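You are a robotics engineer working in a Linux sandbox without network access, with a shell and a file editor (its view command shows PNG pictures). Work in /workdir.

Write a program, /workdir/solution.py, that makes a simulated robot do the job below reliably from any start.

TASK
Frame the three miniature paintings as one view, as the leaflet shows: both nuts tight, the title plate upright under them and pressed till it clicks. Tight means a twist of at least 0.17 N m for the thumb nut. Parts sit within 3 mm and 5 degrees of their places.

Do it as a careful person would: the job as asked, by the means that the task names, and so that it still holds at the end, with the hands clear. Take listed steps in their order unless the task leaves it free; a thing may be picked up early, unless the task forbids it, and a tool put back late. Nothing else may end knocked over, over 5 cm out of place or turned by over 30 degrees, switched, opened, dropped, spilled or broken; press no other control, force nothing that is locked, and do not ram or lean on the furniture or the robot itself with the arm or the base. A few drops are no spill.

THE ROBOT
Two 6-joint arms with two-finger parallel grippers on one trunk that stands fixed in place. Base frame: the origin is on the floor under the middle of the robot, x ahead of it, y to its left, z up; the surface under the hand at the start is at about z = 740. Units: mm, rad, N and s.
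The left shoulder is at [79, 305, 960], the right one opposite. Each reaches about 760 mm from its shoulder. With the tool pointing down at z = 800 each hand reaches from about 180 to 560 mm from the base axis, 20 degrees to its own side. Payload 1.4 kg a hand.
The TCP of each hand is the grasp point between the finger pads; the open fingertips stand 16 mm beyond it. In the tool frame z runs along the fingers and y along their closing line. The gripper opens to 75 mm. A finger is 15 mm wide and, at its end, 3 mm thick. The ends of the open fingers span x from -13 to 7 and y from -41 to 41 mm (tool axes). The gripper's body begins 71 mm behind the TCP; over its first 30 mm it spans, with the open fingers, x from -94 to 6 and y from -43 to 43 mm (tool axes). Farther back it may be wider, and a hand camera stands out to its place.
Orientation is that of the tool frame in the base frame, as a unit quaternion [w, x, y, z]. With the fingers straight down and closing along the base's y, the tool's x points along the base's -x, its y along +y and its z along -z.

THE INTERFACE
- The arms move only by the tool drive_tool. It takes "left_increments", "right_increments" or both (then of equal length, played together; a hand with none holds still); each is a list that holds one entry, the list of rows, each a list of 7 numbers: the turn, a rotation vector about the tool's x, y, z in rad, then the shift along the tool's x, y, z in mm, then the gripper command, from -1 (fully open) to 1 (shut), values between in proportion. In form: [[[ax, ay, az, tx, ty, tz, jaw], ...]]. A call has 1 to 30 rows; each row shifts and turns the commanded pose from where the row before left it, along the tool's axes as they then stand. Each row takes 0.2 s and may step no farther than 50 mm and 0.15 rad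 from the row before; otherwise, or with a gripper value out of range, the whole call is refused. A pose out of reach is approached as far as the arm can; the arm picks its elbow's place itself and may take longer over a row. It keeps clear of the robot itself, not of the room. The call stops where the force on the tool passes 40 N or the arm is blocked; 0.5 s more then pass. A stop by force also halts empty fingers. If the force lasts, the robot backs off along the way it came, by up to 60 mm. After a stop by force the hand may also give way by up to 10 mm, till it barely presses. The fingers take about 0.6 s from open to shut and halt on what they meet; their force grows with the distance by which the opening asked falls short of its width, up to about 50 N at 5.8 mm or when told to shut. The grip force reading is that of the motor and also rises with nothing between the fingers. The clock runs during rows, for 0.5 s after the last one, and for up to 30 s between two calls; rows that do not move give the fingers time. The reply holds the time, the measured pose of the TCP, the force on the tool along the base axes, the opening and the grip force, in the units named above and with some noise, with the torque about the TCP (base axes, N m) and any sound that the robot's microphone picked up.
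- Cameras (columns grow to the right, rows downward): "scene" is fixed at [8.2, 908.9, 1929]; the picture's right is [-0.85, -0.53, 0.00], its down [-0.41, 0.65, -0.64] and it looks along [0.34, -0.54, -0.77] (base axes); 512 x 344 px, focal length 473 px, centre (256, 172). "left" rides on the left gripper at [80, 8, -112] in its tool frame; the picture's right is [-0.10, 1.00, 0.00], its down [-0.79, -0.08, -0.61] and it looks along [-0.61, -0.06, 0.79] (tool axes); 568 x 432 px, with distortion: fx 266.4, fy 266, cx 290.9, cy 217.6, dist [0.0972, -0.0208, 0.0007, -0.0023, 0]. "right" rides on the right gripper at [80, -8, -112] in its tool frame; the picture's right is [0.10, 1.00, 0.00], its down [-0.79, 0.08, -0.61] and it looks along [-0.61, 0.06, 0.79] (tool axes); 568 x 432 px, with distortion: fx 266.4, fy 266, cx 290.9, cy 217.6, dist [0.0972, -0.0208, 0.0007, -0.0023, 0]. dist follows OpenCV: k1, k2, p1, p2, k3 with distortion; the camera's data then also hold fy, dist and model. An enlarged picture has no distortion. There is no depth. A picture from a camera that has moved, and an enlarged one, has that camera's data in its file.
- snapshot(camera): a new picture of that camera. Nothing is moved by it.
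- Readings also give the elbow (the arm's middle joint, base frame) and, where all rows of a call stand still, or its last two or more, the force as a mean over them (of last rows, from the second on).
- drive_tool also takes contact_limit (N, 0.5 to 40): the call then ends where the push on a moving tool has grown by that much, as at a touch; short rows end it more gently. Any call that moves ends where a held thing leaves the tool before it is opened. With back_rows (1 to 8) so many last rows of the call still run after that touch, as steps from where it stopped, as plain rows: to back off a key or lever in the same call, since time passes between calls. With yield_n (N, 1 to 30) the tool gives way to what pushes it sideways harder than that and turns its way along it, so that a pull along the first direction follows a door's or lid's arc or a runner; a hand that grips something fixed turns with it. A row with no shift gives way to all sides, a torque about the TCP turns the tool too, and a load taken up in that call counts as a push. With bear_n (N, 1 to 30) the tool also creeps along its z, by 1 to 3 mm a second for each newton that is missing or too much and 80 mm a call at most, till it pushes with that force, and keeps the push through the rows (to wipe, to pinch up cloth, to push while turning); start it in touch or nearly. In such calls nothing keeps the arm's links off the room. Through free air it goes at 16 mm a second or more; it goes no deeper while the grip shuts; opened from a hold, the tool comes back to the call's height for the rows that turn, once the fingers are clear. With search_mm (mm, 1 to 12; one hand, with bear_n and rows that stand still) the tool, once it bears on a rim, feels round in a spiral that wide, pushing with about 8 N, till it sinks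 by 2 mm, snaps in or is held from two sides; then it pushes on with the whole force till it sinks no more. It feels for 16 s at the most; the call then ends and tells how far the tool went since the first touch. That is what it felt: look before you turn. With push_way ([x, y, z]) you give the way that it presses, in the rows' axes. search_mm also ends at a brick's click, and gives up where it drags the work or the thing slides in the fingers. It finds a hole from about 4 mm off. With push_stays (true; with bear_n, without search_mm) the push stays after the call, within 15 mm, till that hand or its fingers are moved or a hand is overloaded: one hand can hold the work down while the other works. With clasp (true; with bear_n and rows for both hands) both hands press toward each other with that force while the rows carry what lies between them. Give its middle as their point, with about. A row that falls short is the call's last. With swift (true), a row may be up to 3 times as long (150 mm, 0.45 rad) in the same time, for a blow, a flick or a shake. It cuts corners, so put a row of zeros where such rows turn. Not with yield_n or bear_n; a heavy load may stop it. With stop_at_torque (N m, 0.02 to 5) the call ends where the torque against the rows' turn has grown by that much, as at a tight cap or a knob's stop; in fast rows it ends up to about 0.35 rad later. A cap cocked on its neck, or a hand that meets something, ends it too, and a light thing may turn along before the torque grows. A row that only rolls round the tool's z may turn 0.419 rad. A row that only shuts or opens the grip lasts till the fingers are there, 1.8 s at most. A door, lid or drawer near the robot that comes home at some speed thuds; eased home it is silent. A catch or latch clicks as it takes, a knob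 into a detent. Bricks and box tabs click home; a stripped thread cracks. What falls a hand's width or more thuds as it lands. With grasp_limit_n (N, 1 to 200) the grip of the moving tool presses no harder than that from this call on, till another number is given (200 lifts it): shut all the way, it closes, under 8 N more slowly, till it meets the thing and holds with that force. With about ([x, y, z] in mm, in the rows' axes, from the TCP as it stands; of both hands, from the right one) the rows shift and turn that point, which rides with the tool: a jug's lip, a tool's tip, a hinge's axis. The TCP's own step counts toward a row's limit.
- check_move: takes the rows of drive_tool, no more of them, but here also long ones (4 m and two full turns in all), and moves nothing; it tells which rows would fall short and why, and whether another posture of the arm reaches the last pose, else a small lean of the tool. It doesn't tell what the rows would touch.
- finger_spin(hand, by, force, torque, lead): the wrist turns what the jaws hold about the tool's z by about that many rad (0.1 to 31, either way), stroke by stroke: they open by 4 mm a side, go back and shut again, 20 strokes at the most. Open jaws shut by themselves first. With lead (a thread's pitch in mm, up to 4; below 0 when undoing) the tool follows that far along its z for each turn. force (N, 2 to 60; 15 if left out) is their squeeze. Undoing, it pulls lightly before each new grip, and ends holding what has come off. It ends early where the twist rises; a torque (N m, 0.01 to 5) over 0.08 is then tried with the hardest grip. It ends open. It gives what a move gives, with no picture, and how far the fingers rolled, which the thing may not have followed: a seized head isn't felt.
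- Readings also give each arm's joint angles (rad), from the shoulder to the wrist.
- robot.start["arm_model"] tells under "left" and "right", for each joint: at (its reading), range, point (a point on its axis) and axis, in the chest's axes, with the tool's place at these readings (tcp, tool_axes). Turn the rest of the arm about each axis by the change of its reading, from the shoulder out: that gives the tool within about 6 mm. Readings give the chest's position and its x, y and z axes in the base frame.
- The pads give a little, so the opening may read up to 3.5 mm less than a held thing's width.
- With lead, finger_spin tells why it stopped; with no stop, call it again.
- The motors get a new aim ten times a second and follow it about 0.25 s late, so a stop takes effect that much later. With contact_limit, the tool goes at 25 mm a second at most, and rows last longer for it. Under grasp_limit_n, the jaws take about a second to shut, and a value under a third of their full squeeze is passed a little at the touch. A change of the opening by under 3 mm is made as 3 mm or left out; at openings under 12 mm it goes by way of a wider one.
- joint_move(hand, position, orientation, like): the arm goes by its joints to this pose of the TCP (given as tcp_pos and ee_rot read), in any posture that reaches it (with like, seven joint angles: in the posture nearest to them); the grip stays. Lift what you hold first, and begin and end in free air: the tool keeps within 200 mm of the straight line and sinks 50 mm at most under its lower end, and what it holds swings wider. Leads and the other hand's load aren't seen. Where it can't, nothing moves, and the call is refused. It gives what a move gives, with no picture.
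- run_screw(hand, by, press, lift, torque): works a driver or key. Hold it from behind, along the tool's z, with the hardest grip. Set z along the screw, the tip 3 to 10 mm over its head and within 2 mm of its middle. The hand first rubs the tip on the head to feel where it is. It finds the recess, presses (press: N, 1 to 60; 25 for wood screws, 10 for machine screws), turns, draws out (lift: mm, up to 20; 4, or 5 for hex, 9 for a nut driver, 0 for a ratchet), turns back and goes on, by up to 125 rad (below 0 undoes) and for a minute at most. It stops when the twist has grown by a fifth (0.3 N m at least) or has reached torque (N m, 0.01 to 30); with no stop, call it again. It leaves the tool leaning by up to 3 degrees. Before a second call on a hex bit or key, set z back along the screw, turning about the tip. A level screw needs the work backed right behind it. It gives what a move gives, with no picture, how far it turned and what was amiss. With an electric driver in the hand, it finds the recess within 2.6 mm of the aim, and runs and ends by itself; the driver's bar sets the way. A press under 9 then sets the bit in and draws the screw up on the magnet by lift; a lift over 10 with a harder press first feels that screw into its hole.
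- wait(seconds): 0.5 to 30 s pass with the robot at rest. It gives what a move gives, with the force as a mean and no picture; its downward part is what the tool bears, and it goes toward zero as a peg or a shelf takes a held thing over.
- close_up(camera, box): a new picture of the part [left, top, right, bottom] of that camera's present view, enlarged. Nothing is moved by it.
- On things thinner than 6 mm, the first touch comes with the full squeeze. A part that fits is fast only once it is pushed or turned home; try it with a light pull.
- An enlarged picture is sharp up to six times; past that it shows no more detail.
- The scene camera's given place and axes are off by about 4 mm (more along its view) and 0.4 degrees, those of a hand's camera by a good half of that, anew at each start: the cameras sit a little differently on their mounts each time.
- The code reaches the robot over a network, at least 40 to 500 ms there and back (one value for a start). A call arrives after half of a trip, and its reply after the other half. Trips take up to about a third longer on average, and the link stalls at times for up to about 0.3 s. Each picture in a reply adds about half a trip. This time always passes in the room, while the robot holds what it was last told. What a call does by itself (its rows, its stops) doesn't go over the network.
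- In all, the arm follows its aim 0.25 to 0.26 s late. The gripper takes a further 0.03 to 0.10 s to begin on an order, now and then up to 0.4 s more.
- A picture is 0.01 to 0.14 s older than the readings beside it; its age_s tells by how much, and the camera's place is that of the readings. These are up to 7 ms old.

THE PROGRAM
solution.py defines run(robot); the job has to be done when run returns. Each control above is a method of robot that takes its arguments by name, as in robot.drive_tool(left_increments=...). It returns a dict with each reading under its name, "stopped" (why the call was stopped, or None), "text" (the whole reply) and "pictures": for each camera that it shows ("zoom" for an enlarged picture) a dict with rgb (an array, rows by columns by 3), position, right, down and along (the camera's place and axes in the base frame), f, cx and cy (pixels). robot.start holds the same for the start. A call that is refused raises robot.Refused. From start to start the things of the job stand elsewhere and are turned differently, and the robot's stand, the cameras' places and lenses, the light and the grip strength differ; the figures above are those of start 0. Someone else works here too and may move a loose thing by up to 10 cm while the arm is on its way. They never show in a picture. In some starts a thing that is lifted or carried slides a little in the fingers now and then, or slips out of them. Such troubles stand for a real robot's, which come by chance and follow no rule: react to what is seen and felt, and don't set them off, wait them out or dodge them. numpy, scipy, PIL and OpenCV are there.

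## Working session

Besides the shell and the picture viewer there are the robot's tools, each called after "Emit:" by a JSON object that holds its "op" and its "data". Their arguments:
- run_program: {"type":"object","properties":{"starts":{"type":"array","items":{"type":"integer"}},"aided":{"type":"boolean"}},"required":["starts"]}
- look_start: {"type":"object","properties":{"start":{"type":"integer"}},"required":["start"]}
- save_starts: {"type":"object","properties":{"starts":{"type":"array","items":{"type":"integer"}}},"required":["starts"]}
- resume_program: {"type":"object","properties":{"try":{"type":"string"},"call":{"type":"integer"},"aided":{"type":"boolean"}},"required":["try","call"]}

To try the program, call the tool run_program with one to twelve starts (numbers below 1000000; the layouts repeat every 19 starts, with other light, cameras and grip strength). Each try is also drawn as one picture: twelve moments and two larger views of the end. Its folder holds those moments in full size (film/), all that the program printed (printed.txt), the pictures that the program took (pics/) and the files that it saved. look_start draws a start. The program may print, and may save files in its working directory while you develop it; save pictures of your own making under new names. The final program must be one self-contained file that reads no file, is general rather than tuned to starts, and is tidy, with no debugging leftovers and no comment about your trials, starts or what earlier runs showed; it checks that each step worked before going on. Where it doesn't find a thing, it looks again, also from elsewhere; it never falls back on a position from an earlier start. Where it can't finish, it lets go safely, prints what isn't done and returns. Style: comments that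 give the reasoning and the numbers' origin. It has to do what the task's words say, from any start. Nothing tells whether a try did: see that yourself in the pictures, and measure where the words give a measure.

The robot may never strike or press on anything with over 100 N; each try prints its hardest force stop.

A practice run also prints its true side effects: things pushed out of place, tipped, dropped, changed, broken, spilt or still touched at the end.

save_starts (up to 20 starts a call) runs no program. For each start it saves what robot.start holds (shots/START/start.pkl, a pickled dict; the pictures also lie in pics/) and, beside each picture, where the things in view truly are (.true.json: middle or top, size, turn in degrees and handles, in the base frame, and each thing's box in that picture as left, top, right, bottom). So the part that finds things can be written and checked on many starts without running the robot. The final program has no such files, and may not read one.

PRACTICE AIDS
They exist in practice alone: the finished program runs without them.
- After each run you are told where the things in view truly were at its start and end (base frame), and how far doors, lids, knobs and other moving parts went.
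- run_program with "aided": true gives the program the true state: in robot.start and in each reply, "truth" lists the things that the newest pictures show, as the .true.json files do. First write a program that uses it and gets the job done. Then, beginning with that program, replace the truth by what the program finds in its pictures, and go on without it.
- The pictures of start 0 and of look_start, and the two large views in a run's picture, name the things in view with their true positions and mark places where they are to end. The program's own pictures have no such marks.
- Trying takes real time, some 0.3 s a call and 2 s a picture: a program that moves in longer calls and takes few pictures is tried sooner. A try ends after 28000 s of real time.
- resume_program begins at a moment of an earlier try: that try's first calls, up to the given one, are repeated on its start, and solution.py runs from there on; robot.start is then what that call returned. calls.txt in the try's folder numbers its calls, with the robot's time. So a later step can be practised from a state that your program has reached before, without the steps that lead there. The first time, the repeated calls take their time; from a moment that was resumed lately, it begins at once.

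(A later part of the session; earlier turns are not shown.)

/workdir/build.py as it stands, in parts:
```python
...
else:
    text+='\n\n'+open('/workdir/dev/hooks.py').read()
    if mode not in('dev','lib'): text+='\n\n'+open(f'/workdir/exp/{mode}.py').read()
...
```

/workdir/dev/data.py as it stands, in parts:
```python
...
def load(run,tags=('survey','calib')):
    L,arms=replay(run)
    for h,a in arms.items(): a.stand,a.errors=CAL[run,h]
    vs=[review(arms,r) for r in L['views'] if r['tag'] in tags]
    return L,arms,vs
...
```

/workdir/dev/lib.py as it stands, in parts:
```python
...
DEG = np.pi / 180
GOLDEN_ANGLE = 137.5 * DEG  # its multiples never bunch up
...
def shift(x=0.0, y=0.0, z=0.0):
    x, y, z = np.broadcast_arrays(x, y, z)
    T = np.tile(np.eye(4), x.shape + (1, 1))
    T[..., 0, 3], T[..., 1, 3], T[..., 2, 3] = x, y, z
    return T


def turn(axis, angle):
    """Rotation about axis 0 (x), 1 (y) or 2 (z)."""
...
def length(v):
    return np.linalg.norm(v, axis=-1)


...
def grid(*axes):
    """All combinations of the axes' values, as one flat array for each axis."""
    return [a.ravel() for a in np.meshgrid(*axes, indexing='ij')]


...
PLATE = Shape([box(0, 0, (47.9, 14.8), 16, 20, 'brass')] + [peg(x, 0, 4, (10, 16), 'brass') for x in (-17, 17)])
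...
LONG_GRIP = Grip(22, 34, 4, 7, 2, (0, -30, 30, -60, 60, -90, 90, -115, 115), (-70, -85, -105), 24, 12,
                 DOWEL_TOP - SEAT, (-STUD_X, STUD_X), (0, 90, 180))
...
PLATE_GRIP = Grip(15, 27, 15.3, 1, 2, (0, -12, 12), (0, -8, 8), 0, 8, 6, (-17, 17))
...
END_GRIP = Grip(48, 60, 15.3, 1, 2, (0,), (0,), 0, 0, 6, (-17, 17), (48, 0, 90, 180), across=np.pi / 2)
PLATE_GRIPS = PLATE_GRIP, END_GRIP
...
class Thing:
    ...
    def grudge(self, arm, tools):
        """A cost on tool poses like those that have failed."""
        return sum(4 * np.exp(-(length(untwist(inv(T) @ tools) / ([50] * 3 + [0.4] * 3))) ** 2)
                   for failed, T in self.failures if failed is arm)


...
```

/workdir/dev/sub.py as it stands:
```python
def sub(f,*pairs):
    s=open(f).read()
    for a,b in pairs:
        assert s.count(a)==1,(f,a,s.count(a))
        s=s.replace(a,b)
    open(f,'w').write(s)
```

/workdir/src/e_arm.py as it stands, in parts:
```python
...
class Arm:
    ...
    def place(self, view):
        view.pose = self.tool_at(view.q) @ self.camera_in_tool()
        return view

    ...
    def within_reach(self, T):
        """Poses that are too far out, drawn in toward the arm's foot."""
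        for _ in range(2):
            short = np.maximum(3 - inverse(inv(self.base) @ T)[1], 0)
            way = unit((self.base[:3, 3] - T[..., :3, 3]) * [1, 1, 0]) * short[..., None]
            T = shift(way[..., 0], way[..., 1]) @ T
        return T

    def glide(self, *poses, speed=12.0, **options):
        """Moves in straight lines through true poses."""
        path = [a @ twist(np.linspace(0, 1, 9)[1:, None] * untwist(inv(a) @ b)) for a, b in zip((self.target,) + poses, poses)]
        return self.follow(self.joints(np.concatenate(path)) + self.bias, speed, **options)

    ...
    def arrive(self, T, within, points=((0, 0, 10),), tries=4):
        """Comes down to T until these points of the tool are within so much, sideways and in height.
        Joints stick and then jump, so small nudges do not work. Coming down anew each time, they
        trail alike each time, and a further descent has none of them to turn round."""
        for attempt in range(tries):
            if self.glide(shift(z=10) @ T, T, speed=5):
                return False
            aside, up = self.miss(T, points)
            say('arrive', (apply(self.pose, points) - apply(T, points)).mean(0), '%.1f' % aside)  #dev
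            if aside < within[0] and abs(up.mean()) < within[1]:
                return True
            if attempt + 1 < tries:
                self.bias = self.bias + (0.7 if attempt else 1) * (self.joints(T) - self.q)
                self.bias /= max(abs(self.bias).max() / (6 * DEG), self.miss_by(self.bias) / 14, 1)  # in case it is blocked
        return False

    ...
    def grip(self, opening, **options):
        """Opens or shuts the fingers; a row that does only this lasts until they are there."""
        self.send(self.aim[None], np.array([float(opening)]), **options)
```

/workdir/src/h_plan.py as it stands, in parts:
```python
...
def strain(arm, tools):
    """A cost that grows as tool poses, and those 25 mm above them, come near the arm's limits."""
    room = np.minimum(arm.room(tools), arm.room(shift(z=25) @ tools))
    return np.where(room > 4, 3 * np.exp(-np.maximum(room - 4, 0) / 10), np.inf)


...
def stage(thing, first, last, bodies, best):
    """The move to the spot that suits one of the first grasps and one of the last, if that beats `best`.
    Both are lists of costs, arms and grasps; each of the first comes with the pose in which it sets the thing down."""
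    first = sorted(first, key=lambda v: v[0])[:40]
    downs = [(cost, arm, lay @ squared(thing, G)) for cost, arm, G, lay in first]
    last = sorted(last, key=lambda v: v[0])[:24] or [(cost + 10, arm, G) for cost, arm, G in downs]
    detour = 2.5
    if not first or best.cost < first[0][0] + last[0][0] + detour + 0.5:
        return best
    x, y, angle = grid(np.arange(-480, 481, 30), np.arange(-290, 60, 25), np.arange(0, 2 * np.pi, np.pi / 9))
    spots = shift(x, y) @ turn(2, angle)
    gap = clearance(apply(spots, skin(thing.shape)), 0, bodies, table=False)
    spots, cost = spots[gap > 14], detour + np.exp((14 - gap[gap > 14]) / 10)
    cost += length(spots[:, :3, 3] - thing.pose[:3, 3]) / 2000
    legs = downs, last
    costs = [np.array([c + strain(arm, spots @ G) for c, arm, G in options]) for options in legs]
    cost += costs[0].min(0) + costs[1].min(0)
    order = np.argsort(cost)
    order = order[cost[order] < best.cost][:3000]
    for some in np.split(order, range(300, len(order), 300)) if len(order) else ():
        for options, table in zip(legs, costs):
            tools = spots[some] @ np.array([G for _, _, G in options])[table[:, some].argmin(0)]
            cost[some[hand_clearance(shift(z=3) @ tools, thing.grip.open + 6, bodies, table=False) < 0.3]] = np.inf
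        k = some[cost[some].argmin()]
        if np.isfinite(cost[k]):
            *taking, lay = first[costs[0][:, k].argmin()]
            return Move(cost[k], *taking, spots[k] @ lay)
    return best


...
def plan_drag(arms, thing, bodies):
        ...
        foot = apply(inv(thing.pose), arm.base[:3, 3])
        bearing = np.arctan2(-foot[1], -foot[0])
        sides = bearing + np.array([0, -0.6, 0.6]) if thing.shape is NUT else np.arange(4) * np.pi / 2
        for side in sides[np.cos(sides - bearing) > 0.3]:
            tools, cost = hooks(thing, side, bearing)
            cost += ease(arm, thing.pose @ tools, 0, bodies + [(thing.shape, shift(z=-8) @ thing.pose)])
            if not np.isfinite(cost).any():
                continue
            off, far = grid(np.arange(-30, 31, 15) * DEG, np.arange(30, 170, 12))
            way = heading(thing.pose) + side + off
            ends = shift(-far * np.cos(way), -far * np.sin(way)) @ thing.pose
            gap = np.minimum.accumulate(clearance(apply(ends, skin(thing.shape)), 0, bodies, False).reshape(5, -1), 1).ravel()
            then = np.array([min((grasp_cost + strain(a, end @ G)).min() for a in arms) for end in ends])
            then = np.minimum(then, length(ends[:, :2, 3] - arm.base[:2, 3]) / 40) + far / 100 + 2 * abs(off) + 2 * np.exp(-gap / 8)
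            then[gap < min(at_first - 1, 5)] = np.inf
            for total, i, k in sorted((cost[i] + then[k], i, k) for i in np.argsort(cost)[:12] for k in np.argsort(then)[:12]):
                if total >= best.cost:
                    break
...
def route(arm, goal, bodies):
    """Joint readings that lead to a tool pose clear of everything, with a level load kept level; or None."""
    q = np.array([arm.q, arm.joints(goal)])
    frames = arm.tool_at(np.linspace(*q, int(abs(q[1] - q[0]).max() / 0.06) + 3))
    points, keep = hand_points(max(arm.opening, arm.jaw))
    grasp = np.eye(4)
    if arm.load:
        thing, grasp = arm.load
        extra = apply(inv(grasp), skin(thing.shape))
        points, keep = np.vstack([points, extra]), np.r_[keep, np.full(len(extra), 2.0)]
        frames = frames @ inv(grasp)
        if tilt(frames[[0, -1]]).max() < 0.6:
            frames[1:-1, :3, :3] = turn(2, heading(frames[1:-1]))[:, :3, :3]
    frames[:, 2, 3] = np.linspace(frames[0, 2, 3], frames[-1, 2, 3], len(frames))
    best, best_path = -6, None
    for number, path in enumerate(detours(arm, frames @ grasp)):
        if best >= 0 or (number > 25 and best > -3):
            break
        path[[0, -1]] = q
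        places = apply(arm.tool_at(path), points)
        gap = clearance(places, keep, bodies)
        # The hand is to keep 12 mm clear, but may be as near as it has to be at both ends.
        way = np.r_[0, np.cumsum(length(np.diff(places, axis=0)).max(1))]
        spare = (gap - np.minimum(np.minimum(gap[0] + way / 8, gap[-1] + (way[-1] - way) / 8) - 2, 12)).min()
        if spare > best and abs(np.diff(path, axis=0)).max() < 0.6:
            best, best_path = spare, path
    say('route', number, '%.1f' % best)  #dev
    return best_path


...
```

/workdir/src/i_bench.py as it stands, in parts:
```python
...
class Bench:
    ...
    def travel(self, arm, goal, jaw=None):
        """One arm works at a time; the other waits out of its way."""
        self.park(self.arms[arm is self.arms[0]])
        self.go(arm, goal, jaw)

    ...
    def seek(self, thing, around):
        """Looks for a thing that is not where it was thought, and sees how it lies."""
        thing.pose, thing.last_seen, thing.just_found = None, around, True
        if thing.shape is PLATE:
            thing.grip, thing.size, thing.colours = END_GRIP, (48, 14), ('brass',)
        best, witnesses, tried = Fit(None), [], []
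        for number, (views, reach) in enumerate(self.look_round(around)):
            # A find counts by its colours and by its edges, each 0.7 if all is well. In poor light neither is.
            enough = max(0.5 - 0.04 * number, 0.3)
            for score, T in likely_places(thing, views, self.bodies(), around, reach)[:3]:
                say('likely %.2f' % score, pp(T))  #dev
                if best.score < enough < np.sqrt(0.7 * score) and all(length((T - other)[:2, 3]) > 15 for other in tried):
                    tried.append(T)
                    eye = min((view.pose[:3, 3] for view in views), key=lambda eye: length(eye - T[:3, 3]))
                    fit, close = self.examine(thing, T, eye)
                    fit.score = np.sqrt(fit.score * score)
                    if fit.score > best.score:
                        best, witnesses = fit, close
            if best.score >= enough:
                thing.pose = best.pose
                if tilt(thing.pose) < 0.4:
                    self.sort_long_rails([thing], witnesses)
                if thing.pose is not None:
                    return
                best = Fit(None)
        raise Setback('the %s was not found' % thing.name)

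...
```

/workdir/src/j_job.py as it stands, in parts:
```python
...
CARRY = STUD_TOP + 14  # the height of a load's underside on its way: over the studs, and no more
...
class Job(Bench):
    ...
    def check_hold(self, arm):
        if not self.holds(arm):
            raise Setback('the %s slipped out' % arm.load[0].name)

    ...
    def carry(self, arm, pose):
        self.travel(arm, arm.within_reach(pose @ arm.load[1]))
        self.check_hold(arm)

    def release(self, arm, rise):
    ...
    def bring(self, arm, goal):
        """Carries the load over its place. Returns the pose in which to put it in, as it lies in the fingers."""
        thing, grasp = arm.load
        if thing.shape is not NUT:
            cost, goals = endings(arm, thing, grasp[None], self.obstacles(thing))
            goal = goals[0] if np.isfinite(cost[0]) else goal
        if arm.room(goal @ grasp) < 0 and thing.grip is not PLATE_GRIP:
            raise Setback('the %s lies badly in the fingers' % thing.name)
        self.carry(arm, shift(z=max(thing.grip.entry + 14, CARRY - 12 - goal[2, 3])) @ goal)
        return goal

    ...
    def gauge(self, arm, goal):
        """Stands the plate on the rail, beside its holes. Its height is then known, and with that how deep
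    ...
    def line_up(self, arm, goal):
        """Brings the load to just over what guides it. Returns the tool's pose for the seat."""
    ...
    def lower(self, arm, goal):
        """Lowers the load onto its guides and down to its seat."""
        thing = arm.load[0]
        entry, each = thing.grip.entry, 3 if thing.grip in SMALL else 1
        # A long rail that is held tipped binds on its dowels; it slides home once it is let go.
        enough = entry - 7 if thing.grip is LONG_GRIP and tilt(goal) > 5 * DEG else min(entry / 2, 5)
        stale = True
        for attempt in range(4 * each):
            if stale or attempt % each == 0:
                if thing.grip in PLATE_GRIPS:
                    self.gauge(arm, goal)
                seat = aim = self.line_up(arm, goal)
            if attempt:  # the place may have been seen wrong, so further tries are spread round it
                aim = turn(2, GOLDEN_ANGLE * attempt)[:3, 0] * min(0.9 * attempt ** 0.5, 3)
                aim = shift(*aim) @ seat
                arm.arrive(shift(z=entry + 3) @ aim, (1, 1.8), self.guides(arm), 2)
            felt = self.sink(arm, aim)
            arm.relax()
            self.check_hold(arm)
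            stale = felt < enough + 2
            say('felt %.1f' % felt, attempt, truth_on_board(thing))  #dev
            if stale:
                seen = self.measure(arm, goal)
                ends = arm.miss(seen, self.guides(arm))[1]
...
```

View /tmp/m.png

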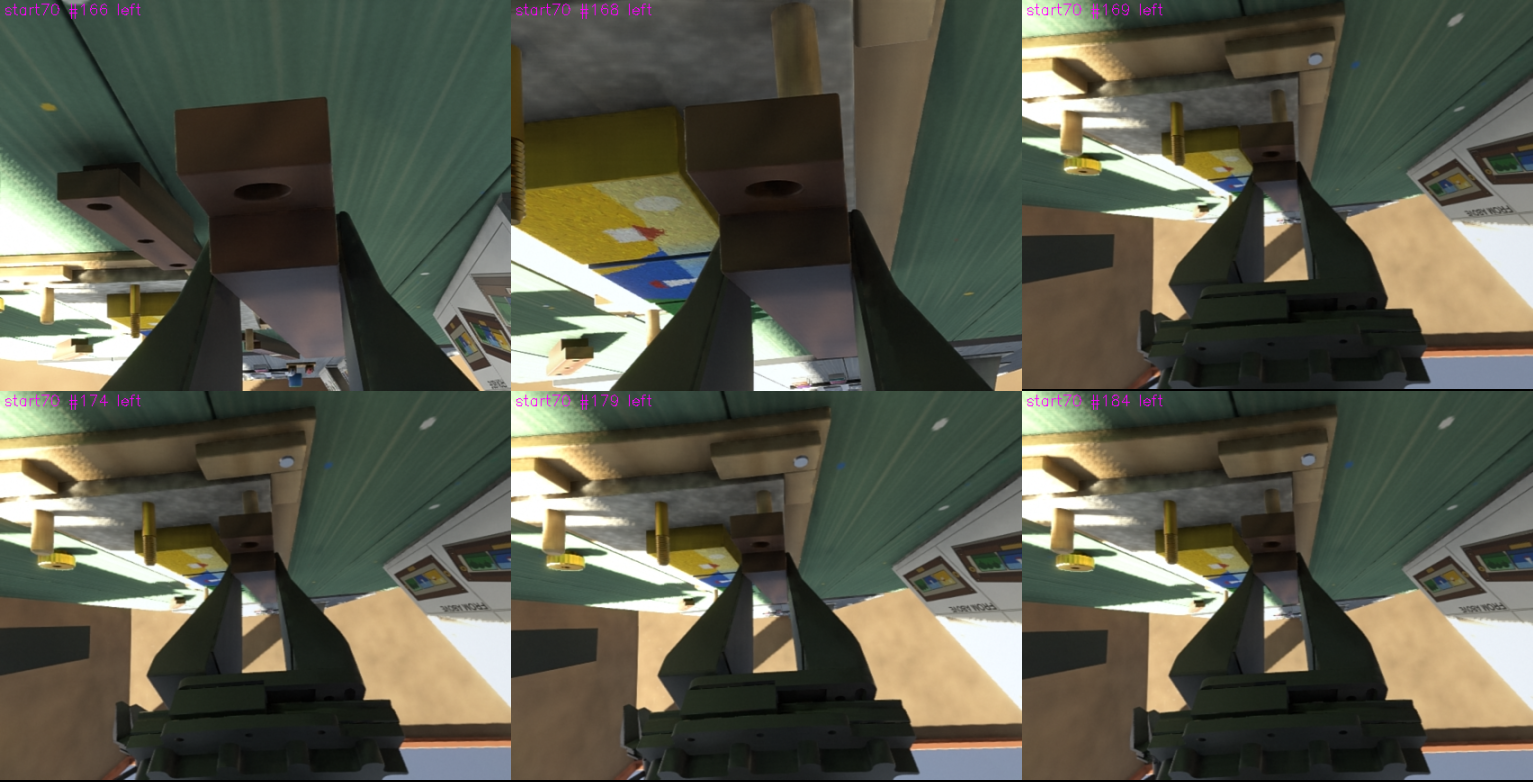

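```bash
cd /workdir && export OMP_NUM_THREADS=1 OPENBLAS_NUM_THREADS=1 && cp -r src bak/src_035post && cat > /tmp/e1.py <<'EOF'
import sys; sys.path.insert(0,'/workdir/dev')
from sub import sub
sub('src/j_job.py',
("""        self.travel(arm, arm.within_reach(pose @ arm.load[1]))
        self.check_hold(arm)
""","""        thing, grasp = arm.load
        thing.failures.append((arm, pose @ grasp))  # until the hand has got there
        self.travel(arm, arm.within_reach(pose @ grasp))
        thing.failures.pop()
        self.check_hold(arm)
"""),
("""        self.carry(arm, shift(z=max(thing.grip.entry + 14, CARRY - 12 - goal[2, 3])) @ goal)
""","""        sag = 25 if thing.grip is LONG_GRIP else 14  # the arm comes to rest low, and a long rail's far end lower still
        self.carry(arm, shift(z=max(thing.grip.entry + sag, CARRY - 12 - goal[2, 3])) @ goal)
"""),
("""        stale = True
        for attempt in range(4 * each):
            if stale or attempt % each == 0:
                if thing.grip in PLATE_GRIPS:
                    self.gauge(arm, goal)
                seat = aim = self.line_up(arm, goal)
            if attempt:  # the place may have been seen wrong, so further tries are spread round it
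                aim = turn(2, GOLDEN_ANGLE * attempt)[:3, 0] * min(0.9 * attempt ** 0.5, 3)
                aim = shift(*aim) @ seat
""","""        stale = True
        for attempt in range(4 * each):
            if stale or attempt % each == 0:
                if thing.grip in PLATE_GRIPS:
                    self.gauge(arm, goal)
                seat = self.line_up(arm, goal)
            # The place may have been seen wrong, so further tries are spread round it.
            aim = shift(*turn(2, GOLDEN_ANGLE * attempt)[:3, 0] * min(0.9 * attempt ** 0.5, 3)) @ seat
            if attempt:
"""))
sub('src/e_arm.py',
("""        for attempt in range(tries):
            if self.glide(shift(z=10) @ T, T, speed=5):
""","""        aside = 0
        for attempt in range(tries):
            if self.glide(shift(z=25 if aside > 8 else 10) @ T, T, speed=5):  # that far off, it is caught on something
"""))
sub('src/h_plan.py',
("""    costs = [np.array([c + strain(arm, spots @ G) for c, arm, G in options]) for options in legs]
""","""    costs = [np.array([c + strain(arm, spots @ G) + thing.grudge(arm, spots @ G) for c, arm, G in options]) for options in legs]
"""),
("""            off, far = grid(np.arange(-30, 31, 15) * DEG, np.arange(30, 170, 12))
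""","""            # The plate's rest goes along, and may not end over 5 cm out of place.
            off, far = grid(np.arange(-30, 31, 15) * DEG, np.arange(30, 45 if thing.grip is PLATE_GRIP else 170, 12))
"""))
sub('src/i_bench.py',
("""        if thing.shape is PLATE:
            thing.grip, thing.size, thing.colours = END_GRIP, (48, 14), ('brass',)
""","""        if thing.grip in PLATE_GRIPS:  # from near by, its brass shows better than its pale rest
            thing.grip, thing.size, thing.colours = END_GRIP if thing.shape is PLATE else PLATE_GRIP, (48, 14), ('brass',)
"""),
("""            enough = max(0.5 - 0.04 * number, 0.3)
""","""            good, enough = 0.5, max(0.5 - 0.04 * number, 0.3)
"""),
("""                if best.score < enough < np.sqrt(0.7 * score) and all(length((T - other)[:2, 3]) > 15 for other in tried):
""","""                promising = best.score < good and np.sqrt(0.7 * score) > max(enough, 1.2 * best.score)
                if promising and all(length((T - other)[:2, 3]) > 15 for other in tried):
"""))
EOF
./py /tmp/e1.py && grep -n "slim" src/*.py && ./build.py all && ./build.py lib && cat dev/lint.py | head -30 && ./py dev/lint.py
```

```text
src/g_things.py:51:    def slim(self):
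src/g_things.py:52:        """A slim thing is turned over about its length, any other about the line between the pads."""
src/h_plan.py:92:    G[:, 2, 3] += np.maximum(under - 0.5 - apply(G, [(x, 0, 16) for x in FINGER[0][1:3]])[..., 2].min(1), 2 * thing.slim)
src/h_plan.py:111:    axis = np.eye(3)[0] if thing.slim else unit(G[:3, 1] * [1, 1, 0])
import ast,builtins,symtable,sys,re
src=open(sys.argv[1] if len(sys.argv)>1 else 'solution.py').read()
top=symtable.symtable(src,'s','exec'); known={s.get_name() for s in top.get_symbols() if s.is_assigned() or s.is_imported()}|set(dir(builtins))
used=set()
def walk(t):
    for s in t.get_symbols():
        if s.is_global() and s.is_referenced():
            used.add(s.get_name())
            if s.get_name() not in known: print('undefined',s.get_name(),'in',t.get_name())
        if t.get_type()=='function' and s.is_local() and not s.is_referenced() and not s.is_parameter() and s.get_name()!='_' and not any(s.get_name() in [x.get_name() for x in c.get_symbols()] for c in t.get_children()): print('unused local',s.get_name(),t.get_name())
    for c in t.get_children(): walk(c)
walk(top)
print('unused globals',sorted(known-used-set(dir(builtins))))
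tree=ast.parse(src)
stored={n.attr for n in ast.walk(tree) if isinstance(n,ast.Attribute) and isinstance(n.ctx,ast.Store)}|{f.name for c in ast.walk(tree) if isinstance(c,ast.ClassDef) for f in c.body if isinstance(f,ast.FunctionDef)}
loaded={n.attr for n in ast.walk(tree) if isinstance(n,ast.Attribute) and isinstance(n.ctx,ast.Load)}
own={n.attr for n in ast.walk(tree) if isinstance(n,ast.Attribute) and isinstance(n.ctx,ast.Load) and isinstance(n.value,ast.Name) and n.value.id in('self','arm','thing','nut','plate','job','fit','move','grip','view')}
print('attrs never stored',sorted(own-stored)); print('attrs never read',sorted(stored-loaded))
print('long lines',[i+1 for i,l in enumerate(src.split('\n')) if len(l)>135 and not l.endswith('#dev')][:30])
unused local place force_torques
unused local side finger_hulls
unused local to_camera view
unused local marks follow
unused local both_ways all_things
unused local seat all_things
unused local motif motif_match
unused local offsets locate
unused local random guesses
unused local spread guesses
unused local fitted how_it_lies
unused local inner hand_points
unused local outer hand_points
unused local spins final_grasps
unused local wanted plan
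unused local row hooks
unused local frame sight
unused local cost press
unused local live load_state
unused local c truth_on_board
unused local due truth_on_board
unused local c truth_near
unused local due truth_near
unused globals ['INK', 'dev_save', 'io', 'json', 'replay', 'review', 'run', 'tile']
attrs never stored ['CELL', 'bite', 'cant', 'cost', 'entry', 'final', 'final_spots', 'floor', 'grasp', 'open', 'play', 'roll', 'spins', 'spots', 'taking', 'to']
attrs never read ['__getattr__', '__init__', 'parts']
long lines [834, 1356, 1942, 2383, 2411, 2413, 2415, 2462, 2464, 2468, 2472, 2482, 2487, 2502, 2504, 2515, 2518]
```

Emit:
{"op": "run_program", "data": {"starts": [45,59,74,77,79,85,86,88,89,62,76,78], "aided": true}}

```text
start 45: the program ran to its end; ended at 1350 s after 612 calls; force stops 0; side effects: none; picture: runs/036_start45/film.png
truly, at the start (base frame, mm): miniature painting middle [341.0, -60.0, 748.0], turned -127.0 degrees; miniature painting middle [337.0, -261.0, 748.0], turned -37.0 degrees; miniature painting middle [383.0, 50.0, 748.0], turned -148.0 degrees; marked long frame rail middle [598.0, -677.0, 750.0], turned -62.0 degrees; long frame rail middle [679.0, 174.0, 750.0], turned 64.0 degrees; short frame rail middle [322.0, 144.0, 750.0], turned -5.0 degrees; short frame rail middle [531.0, -462.0, 750.0], turned 5.0 degrees; thumb nut middle [627.0, -79.0, 747.0], turned 29.0 degrees; thumb nut middle [515.0, 102.0, 747.0], turned -77.0 degrees; title plate middle [312.0, -541.0, 755.0], turned -74.0 degrees; backing board middle [480.0, -200.0, 767.0], turned -90.0 degrees; plate rest middle [312.0, -541.0, 748.0], turned -74.0 degrees; leaflet middle [795.0, -272.0, 873.0], turned -93.0 degrees
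truly, at the end (base frame, mm): miniature painting middle [479.0, -124.0, 763.0], turned -90.0 degrees; miniature painting middle [479.0, -201.0, 763.0], turned -90.0 degrees; miniature painting middle [480.0, -277.0, 763.0], turned -90.0 degrees; marked long frame rail middle [425.0, -201.0, 765.0], turned 90.0 degrees; long frame rail middle [534.0, -200.0, 765.0], turned 90.0 degrees; short frame rail middle [479.0, -60.0, 765.0], turned 0.0 degrees; short frame rail middle [480.0, -341.0, 765.0], turned 0.0 degrees; thumb nut middle [480.0, -340.0, 782.0], turned 77.0 degrees; thumb nut middle [480.0, -60.0, 782.0], turned -24.0 degrees; title plate middle [425.0, -201.0, 774.0], turned -89.0 degrees; plate rest middle [310.0, -539.0, 748.0], turned -74.0 degrees
Done.

start 59: the program ran to its end; ended at 1452 s after 673 calls; force stops 0; side effects: none; picture: runs/036_start59/film.png
truly, at the start (base frame, mm): miniature painting middle [481.0, 230.0, 748.0], turned 11.0 degrees; miniature painting middle [700.0, -247.0, 748.0], turned 114.0 degrees; miniature painting middle [320.0, 52.0, 748.0], turned -130.0 degrees; marked long frame rail middle [762.0, -480.0, 750.0], turned -93.0 degrees; long frame rail middle [734.0, 266.0, 750.0], turned -42.0 degrees; short frame rail middle [560.0, 195.0, 750.0], turned -100.0 degrees; short frame rail middle [446.0, -357.0, 750.0], turned 2.0 degrees; thumb nut middle [583.0, 369.0, 747.0], turned -173.0 degrees; thumb nut middle [576.0, 322.0, 747.0], turned 32.0 degrees; title plate middle [355.0, -464.0, 755.0], turned -67.0 degrees; plate rest middle [355.0, -464.0, 748.0], turned -67.0 degrees
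truly, at the end (base frame, mm): miniature painting middle [530.0, -25.0, 763.0], turned -90.0 degrees; miniature painting middle [531.0, -101.0, 763.0], turned -90.0 degrees; miniature painting middle [530.0, -177.0, 763.0], turned -90.0 degrees; marked long frame rail middle [476.0, -101.0, 765.0], turned 90.0 degrees; long frame rail middle [584.0, -100.0, 765.0], turned -90.0 degrees; short frame rail middle [530.0, 40.0, 765.0], turned 0.0 degrees; short frame rail middle [530.0, -241.0, 765.0], turned 0.0 degrees; thumb nut middle [530.0, 40.0, 782.0], turned 178.0 degrees; thumb nut middle [530.0, -240.0, 782.0], turned -133.0 degrees; title plate middle [476.0, -101.0, 774.0], turned -90.0 degrees; plate rest middle [352.0, -463.0, 748.0], turned -68.0 degrees
Done.

start 74: the program ran to its end; ended at 1021 s after 577 calls; force stops 0; side effects: none; picture: runs/036_start74/film.png
truly, at the start (base frame, mm): miniature painting middle [530.0, 231.0, 748.0], turned 144.0 degrees; miniature painting middle [704.0, -375.0, 748.0], turned -145.0 degrees; miniature painting middle [728.0, 360.0, 748.0], turned 178.0 degrees; marked long frame rail middle [545.0, -342.0, 750.0], turned -101.0 degrees; long frame rail middle [535.0, 457.0, 750.0], turned -92.0 degrees; short frame rail middle [384.0, 240.0, 750.0], turned 27.0 degrees; short frame rail middle [312.0, -275.0, 750.0], turned -82.0 degrees; thumb nut middle [467.0, 328.0, 747.0], turned 87.0 degrees; thumb nut middle [419.0, 402.0, 747.0], turned -41.0 degrees; title plate middle [455.0, -307.0, 755.0], turned -97.0 degrees; plate rest middle [455.0, -307.0, 748.0], turned -97.0 degrees; backing board middle [480.0, 0.0, 767.0], turned -90.0 degrees
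truly, at the end (base frame, mm): miniature painting middle [480.0, 76.0, 763.0], turned -90.0 degrees; miniature painting middle [480.0, 0.0, 763.0], turned -90.0 degrees; miniature painting middle [480.0, -76.0, 763.0], turned -90.0 degrees; marked long frame rail middle [426.0, 1.0, 765.0], turned -90.0 degrees; long frame rail middle [534.0, 0.0, 765.0], turned 90.0 degrees; short frame rail middle [480.0, 140.0, 765.0], turned 0.0 degrees; short frame rail middle [479.0, -140.0, 765.0], turned 0.0 degrees; thumb nut middle [479.0, -140.0, 782.0], turned 98.0 degrees; thumb nut middle [480.0, 140.0, 782.0], turned 84.0 degrees; title plate middle [426.0, 1.0, 774.0], turned -90.0 degrees; plate rest middle [451.0, -307.0, 748.0], turned -97.0 degrees
Done.

start 77: the program ran to its end; ended at 1144 s after 603 calls; force stops 0; side effects: none; picture: runs/036_start77/film.png
truly, at the start (base frame, mm): miniature painting middle [496.0, 177.0, 748.0], turned 128.0 degrees; miniature painting middle [329.0, -387.0, 748.0], turned -122.0 degrees; miniature painting middle [286.0, 35.0, 748.0], turned 93.0 degrees; marked long frame rail middle [636.0, -600.0, 750.0], turned 165.0 degrees; long frame rail middle [581.0, 272.0, 750.0], turned 92.0 degrees; short frame rail middle [784.0, 187.0, 750.0], turned 116.0 degrees; short frame rail middle [702.0, -459.0, 750.0], turned -129.0 degrees; thumb nut middle [462.0, 382.0, 747.0], turned -116.0 degrees; thumb nut middle [563.0, 66.0, 747.0], turned -12.0 degrees; title plate middle [511.0, -467.0, 755.0], turned -85.0 degrees; backing board middle [480.0, -150.0, 767.0], turned -90.0 degrees; plate rest middle [511.0, -467.0, 748.0], turned -85.0 degrees
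truly, at the end (base frame, mm): miniature painting middle [480.0, -74.0, 763.0], turned -90.0 degrees; miniature painting middle [480.0, -150.0, 763.0], turned -90.0 degrees; miniature painting middle [480.0, -226.0, 763.0], turned -90.0 degrees; marked long frame rail middle [425.0, -150.0, 765.0], turned -90.0 degrees; long frame rail middle [534.0, -150.0, 765.0], turned 90.0 degrees; short frame rail middle [480.0, -10.0, 765.0], turned 180.0 degrees; short frame rail middle [479.0, -290.0, 765.0], turned 180.0 degrees; thumb nut middle [480.0, -10.0, 782.0], turned -84.0 degrees; thumb nut middle [479.0, -290.0, 782.0], turned 44.0 degrees; title plate middle [425.0, -150.0, 774.0], turned -90.0 degrees; plate rest middle [506.0, -467.0, 748.0], turned -85.0 degrees
Done.

start 79: the program ran to its end; ended at 1304 s after 715 calls; force stops 0; side effects: none; picture: runs/036_start79/film.png
truly, at the start (base frame, mm): miniature painting middle [316.0, 83.0, 748.0], turned -46.0 degrees; miniature painting middle [261.0, -303.0, 748.0], turned 16.0 degrees; miniature painting middle [349.0, -44.0, 748.0], turned -142.0 degrees; marked long frame rail middle [705.0, -630.0, 750.0], turned -94.0 degrees; long frame rail middle [599.0, 240.0, 750.0], turned 81.0 degrees; short frame rail middle [760.0, 166.0, 750.0], turned -95.0 degrees; short frame rail middle [471.0, -496.0, 750.0], turned 155.0 degrees; thumb nut middle [480.0, 75.0, 747.0], turned 138.0 degrees; thumb nut middle [497.0, 147.0, 747.0], turned 106.0 degrees; title plate middle [348.0, -496.0, 755.0], turned -57.0 degrees; plate rest middle [348.0, -496.0, 748.0], turned -57.0 degrees; backing board middle [480.0, -200.0, 767.0], turned -90.0 degrees
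truly, at the end (base frame, mm): miniature painting middle [480.0, -125.0, 763.0], turned -90.0 degrees; miniature painting middle [480.0, -201.0, 763.0], turned -90.0 degrees; miniature painting middle [479.0, -277.0, 763.0], turned -90.0 degrees; marked long frame rail middle [426.0, -201.0, 765.0], turned 90.0 degrees; long frame rail middle [534.0, -201.0, 765.0], turned -90.0 degrees; short frame rail middle [480.0, -61.0, 765.0], turned 0.0 degrees; short frame rail middle [479.0, -341.0, 765.0], turned 180.0 degrees; thumb nut middle [479.0, -341.0, 782.0], turned 164.0 degrees; thumb nut middle [480.0, -61.0, 782.0], turned 131.0 degrees; title plate middle [426.0, -201.0, 774.0], turned -90.0 degrees; plate rest middle [346.0, -494.0, 748.0], turned -57.0 degrees
Setback: the plate does not lie right.
Done.

start 85: the program ran to its end; ended at 1231 s after 606 calls; force stops 0; side effects: none; picture: runs/036_start85/film.png
truly, at the start (base frame, mm): miniature painting middle [400.0, 322.0, 748.0], turned -42.0 degrees; miniature painting middle [455.0, -509.0, 748.0], turned 11.0 degrees; miniature painting middle [588.0, 366.0, 748.0], turned -114.0 degrees; marked long frame rail middle [680.0, -459.0, 750.0], turned -93.0 degrees; long frame rail middle [792.0, 241.0, 750.0], turned -147.0 degrees; short frame rail middle [355.0, -114.0, 750.0], turned -104.0 degrees; short frame rail middle [564.0, -380.0, 750.0], turned 78.0 degrees; thumb nut middle [476.0, 151.0, 747.0], turned 4.0 degrees; title plate middle [467.0, -351.0, 755.0], turned -123.0 degrees; plate rest middle [467.0, -351.0, 748.0], turned -123.0 degrees
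truly, at the end (base frame, mm): miniature painting middle [530.0, -25.0, 763.0], turned -90.0 degrees; miniature painting middle [530.0, -101.0, 763.0], turned -90.0 degrees; miniature painting middle [530.0, -177.0, 763.0], turned -90.0 degrees; marked long frame rail middle [476.0, -101.0, 765.0], turned 90.0 degrees; long frame rail middle [584.0, -101.0, 765.0], turned -90.0 degrees; short frame rail middle [530.0, 39.0, 765.0], turned 0.0 degrees; short frame rail middle [530.0, -241.0, 765.0], turned -180.0 degrees; thumb nut middle [530.0, 39.0, 782.0], turned -16.0 degrees; thumb nut middle [530.0, -241.0, 782.0], turned 35.0 degrees; title plate middle [476.0, -101.0, 774.0], turned -89.0 degrees; plate rest middle [464.0, -351.0, 748.0], turned -123.0 degrees
Done.

start 86: the program ran to its end; ended at 1026 s after 561 calls; force stops 0; side effects: none; picture: runs/036_start86/film.png
truly, at the start (base frame, mm): miniature painting middle [512.0, 320.0, 748.0], turned 44.0 degrees; miniature painting middle [350.0, -286.0, 748.0], turned 121.0 degrees; miniature painting middle [526.0, 169.0, 748.0], turned -25.0 degrees; marked long frame rail middle [596.0, -544.0, 750.0], turned 162.0 degrees; long frame rail middle [612.0, 56.0, 750.0], turned 92.0 degrees; short frame rail middle [413.0, 440.0, 750.0], turned -62.0 degrees; short frame rail middle [651.0, -308.0, 750.0], turned 69.0 degrees; thumb nut middle [617.0, 259.0, 747.0], turned -53.0 degrees; thumb nut middle [504.0, 438.0, 747.0], turned 81.0 degrees; title plate middle [452.0, -303.0, 755.0], turned -90.0 degrees; plate rest middle [452.0, -303.0, 748.0], turned -90.0 degrees; backing board middle [480.0, -50.0, 767.0], turned -90.0 degrees
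truly, at the end (base frame, mm): miniature painting middle [480.0, 26.0, 763.0], turned -90.0 degrees; miniature painting middle [480.0, -50.0, 763.0], turned -90.0 degrees; miniature painting middle [480.0, -126.0, 763.0], turned -90.0 degrees; marked long frame rail middle [426.0, -49.0, 765.0], turned -90.0 degrees; long frame rail middle [534.0, -50.0, 765.0], turned 90.0 degrees; short frame rail middle [481.0, 91.0, 765.0], turned 0.0 degrees; short frame rail middle [480.0, -190.0, 765.0], turned 0.0 degrees; thumb nut middle [479.0, -190.0, 782.0], turned 145.0 degrees; thumb nut middle [481.0, 90.0, 782.0], turned -145.0 degrees; title plate middle [426.0, -49.0, 774.0], turned -89.0 degrees; plate rest middle [450.0, -303.0, 748.0], turned -91.0 degrees
Done.

start 88: the program ran to its end; ended at 2047 s after 796 calls; force stops 1, the hardest at 40 N; side effects: none; picture: runs/036_start88/film.png
truly, at the start (base frame, mm): miniature painting middle [361.0, 202.0, 748.0], turned 139.0 degrees; miniature painting middle [376.0, -240.0, 748.0], turned -46.0 degrees; miniature painting middle [515.0, 79.0, 748.0], turned 87.0 degrees; marked long frame rail middle [730.0, -525.0, 750.0], turned -121.0 degrees; long frame rail middle [756.0, 267.0, 750.0], turned 113.0 degrees; short frame rail middle [603.0, 245.0, 750.0], turned 163.0 degrees; short frame rail middle [545.0, -405.0, 750.0], turned 88.0 degrees; thumb nut middle [511.0, 331.0, 747.0], turned 50.0 degrees; thumb nut middle [413.0, 345.0, 747.0], turned -32.0 degrees; title plate middle [537.0, -527.0, 755.0], turned -128.0 degrees; backing board middle [530.0, -150.0, 767.0], turned -90.0 degrees
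truly, at the end (base frame, mm): miniature painting middle [530.0, -74.0, 763.0], turned -90.0 degrees; miniature painting middle [529.0, -151.0, 763.0], turned -90.0 degrees; miniature painting middle [529.0, -226.0, 763.0], turned -90.0 degrees; marked long frame rail middle [590.0, -521.0, 750.0], turned -121.0 degrees; long frame rail middle [398.0, -120.0, 750.0], turned 90.0 degrees; short frame rail middle [603.0, 245.0, 750.0], turned 163.0 degrees; short frame rail middle [545.0, -405.0, 750.0], turned 88.0 degrees; thumb nut middle [511.0, 331.0, 747.0], turned 50.0 degrees; thumb nut middle [413.0, 345.0, 747.0], turned -32.0 degrees; title plate middle [537.0, -527.0, 755.0], turned -128.0 degrees; plate rest middle [537.0, -527.0, 748.0], turned -128.0 degrees
Setback: the plain rail cannot be brought over its place.
Setback: the fingers missed the plain rail.
Setback: the plain rail was not found.
Setback: the plain rail was not found.
Setback: the plain rail was not found.
Setback: the plain rail was not found.
Setback: the plain rail was not found.
GAVE UP the plain rail was not found

start 89: the program ran to its end; ended at 1077 s after 585 calls; force stops 0; side effects: none; picture: runs/036_start89/film.png
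truly, at the start (base frame, mm): miniature painting middle [487.0, 291.0, 748.0], turned -164.0 degrees; miniature painting middle [280.0, -267.0, 748.0], turned -52.0 degrees; miniature painting middle [229.0, 33.0, 748.0], turned -125.0 degrees; marked long frame rail middle [553.0, -666.0, 750.0], turned -78.0 degrees; long frame rail middle [586.0, 124.0, 750.0], turned -85.0 degrees; short frame rail middle [514.0, 74.0, 750.0], turned -84.0 degrees; short frame rail middle [289.0, -550.0, 750.0], turned -120.0 degrees; thumb nut middle [348.0, -154.0, 747.0], turned 23.0 degrees; thumb nut middle [384.0, 24.0, 747.0], turned -121.0 degrees; title plate middle [427.0, -492.0, 755.0], turned -93.0 degrees; backing board middle [480.0, -200.0, 767.0], turned -90.0 degrees; plate rest middle [427.0, -492.0, 748.0], turned -93.0 degrees
truly, at the end (base frame, mm): miniature painting middle [480.0, -124.0, 763.0], turned -90.0 degrees; miniature painting middle [480.0, -200.0, 763.0], turned -90.0 degrees; miniature painting middle [480.0, -276.0, 763.0], turned -90.0 degrees; marked long frame rail middle [426.0, -200.0, 765.0], turned 90.0 degrees; long frame rail middle [534.0, -200.0, 765.0], turned 90.0 degrees; short frame rail middle [481.0, -60.0, 765.0], turned 0.0 degrees; short frame rail middle [479.0, -340.0, 765.0], turned 0.0 degrees; thumb nut middle [479.0, -340.0, 782.0], turned 155.0 degrees; title plate middle [426.0, -200.0, 774.0], turned -90.0 degrees; plate rest middle [425.0, -491.0, 748.0], turned -93.0 degrees
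Done.

start 62: the program ran to its end; ended at 1433 s after 676 calls; force stops 0; side effects: none; picture: runs/036_start62/film.png
truly, at the start (base frame, mm): miniature painting middle [426.0, 233.0, 748.0], turned 179.0 degrees; miniature painting middle [400.0, -374.0, 748.0], turned -107.0 degrees; miniature painting middle [359.0, 361.0, 748.0], turned -173.0 degrees; marked long frame rail middle [765.0, -482.0, 750.0], turned -32.0 degrees; long frame rail middle [721.0, 393.0, 750.0], turned 176.0 degrees; short frame rail middle [521.0, 164.0, 750.0], turned -175.0 degrees; short frame rail middle [439.0, -288.0, 750.0], turned -10.0 degrees; thumb nut middle [749.0, 340.0, 747.0], turned 74.0 degrees; thumb nut middle [540.0, 329.0, 747.0], turned -103.0 degrees; title plate middle [507.0, -393.0, 755.0], turned -97.0 degrees; plate rest middle [507.0, -393.0, 748.0], turned -97.0 degrees; backing board middle [530.0, -100.0, 767.0], turned -90.0 degrees
truly, at the end (base frame, mm): miniature painting middle [530.0, -24.0, 763.0], turned -90.0 degrees; miniature painting middle [529.0, -100.0, 763.0], turned -91.0 degrees; miniature painting middle [529.0, -176.0, 763.0], turned -90.0 degrees; marked long frame rail middle [475.0, -100.0, 765.0], turned 90.0 degrees; long frame rail middle [584.0, -100.0, 765.0], turned 90.0 degrees; short frame rail middle [530.0, 40.0, 765.0], turned -180.0 degrees; short frame rail middle [529.0, -240.0, 765.0], turned 0.0 degrees; thumb nut middle [530.0, 40.0, 782.0], turned 100.0 degrees; thumb nut middle [529.0, -240.0, 782.0], turned 89.0 degrees; title plate middle [475.0, -100.0, 774.0], turned -91.0 degrees; plate rest middle [503.0, -392.0, 748.0], turned -97.0 degrees
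Setback: the right arm was stopped: stopped in row 29 (right hand): the held thing left the tool; the commanded pose is now the measured one.
Setback: the marked rail slipped out.
Done.

start 76: the program ran to its end; ended at 1945 s after 820 calls; force stops 0; side effects: none; picture: runs/036_start76/film.png
truly, at the start (base frame, mm): miniature painting middle [445.0, 426.0, 748.0], turned -34.0 degrees; miniature painting middle [363.0, -283.0, 748.0], turned 96.0 degrees; miniature painting middle [550.0, 333.0, 748.0], turned 69.0 degrees; marked long frame rail middle [751.0, -395.0, 750.0], turned 118.0 degrees; long frame rail middle [709.0, 356.0, 750.0], turned 92.0 degrees; short frame rail middle [418.0, 218.0, 750.0], turned -27.0 degrees; short frame rail middle [534.0, -269.0, 750.0], turned -13.0 degrees; thumb nut middle [583.0, 247.0, 747.0], turned 166.0 degrees; thumb nut middle [449.0, 526.0, 747.0], turned -96.0 degrees; title plate middle [570.0, -381.0, 755.0], turned -92.0 degrees; plate rest middle [570.0, -381.0, 748.0], turned -92.0 degrees
truly, at the end (base frame, mm): miniature painting middle [580.0, 76.0, 763.0], turned -90.0 degrees; miniature painting middle [580.0, 0.0, 763.0], turned -90.0 degrees; miniature painting middle [580.0, -76.0, 763.0], turned -90.0 degrees; marked long frame rail middle [526.0, 0.0, 765.0], turned -90.0 degrees; long frame rail middle [634.0, 0.0, 765.0], turned 90.0 degrees; short frame rail middle [581.0, 140.0, 765.0], turned 0.0 degrees; short frame rail middle [579.0, -140.0, 765.0], turned 0.0 degrees; thumb nut middle [579.0, -140.0, 782.0], turned -141.0 degrees; thumb nut middle [580.0, 140.0, 782.0], turned -85.0 degrees; title plate middle [526.0, 0.0, 774.0], turned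 -90.0 degrees; plate rest middle [544.0, -380.0, 748.0], turned -92.0 degrees
Setback: the left rail slipped out.
Setback: the fingers came off the right nut.
Setback: the right nut cannot be gripped where it lies.
Setback: the right nut cannot be gripped where it lies.
Setback: the right nut slipped out.
Done.

start 78: the program ran to its end; ended at 1233 s after 638 calls; force stops 0; side effects: none; picture: runs/036_start78/film.png
truly, at the start (base frame, mm): miniature painting middle [481.0, 230.0, 748.0], turned 11.0 degrees; miniature painting middle [700.0, -247.0, 748.0], turned 114.0 degrees; miniature painting middle [320.0, 52.0, 748.0], turned -130.0 degrees; marked long frame rail middle [762.0, -480.0, 750.0], turned -93.0 degrees; long frame rail middle [734.0, 266.0, 750.0], turned -42.0 degrees; short frame rail middle [560.0, 195.0, 750.0], turned -100.0 degrees; short frame rail middle [446.0, -357.0, 750.0], turned 2.0 degrees; thumb nut middle [583.0, 369.0, 747.0], turned -173.0 degrees; thumb nut middle [576.0, 322.0, 747.0], turned 32.0 degrees; title plate middle [355.0, -464.0, 755.0], turned -67.0 degrees; backing board middle [530.0, -100.0, 767.0], turned -90.0 degrees; plate rest middle [355.0, -464.0, 748.0], turned -67.0 degrees
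truly, at the end (base frame, mm): miniature painting middle [530.0, -25.0, 763.0], turned -90.0 degrees; miniature painting middle [530.0, -101.0, 763.0], turned -90.0 degrees; miniature painting middle [530.0, -177.0, 763.0], turned -90.0 degrees; marked long frame rail middle [477.0, -101.0, 765.0], turned 90.0 degrees; long frame rail middle [585.0, -101.0, 765.0], turned -90.0 degrees; short frame rail middle [530.0, 39.0, 765.0], turned 0.0 degrees; short frame rail middle [530.0, -241.0, 765.0], turned 0.0 degrees; thumb nut middle [531.0, 39.0, 782.0], turned 172.0 degrees; thumb nut middle [531.0, -241.0, 782.0], turned -128.0 degrees; title plate middle [477.0, -101.0, 774.0], turned -90.0 degrees; plate rest middle [354.0, -462.0, 748.0], turned -67.0 degrees
Setback: the fingers missed the blue painting.
Done.
```

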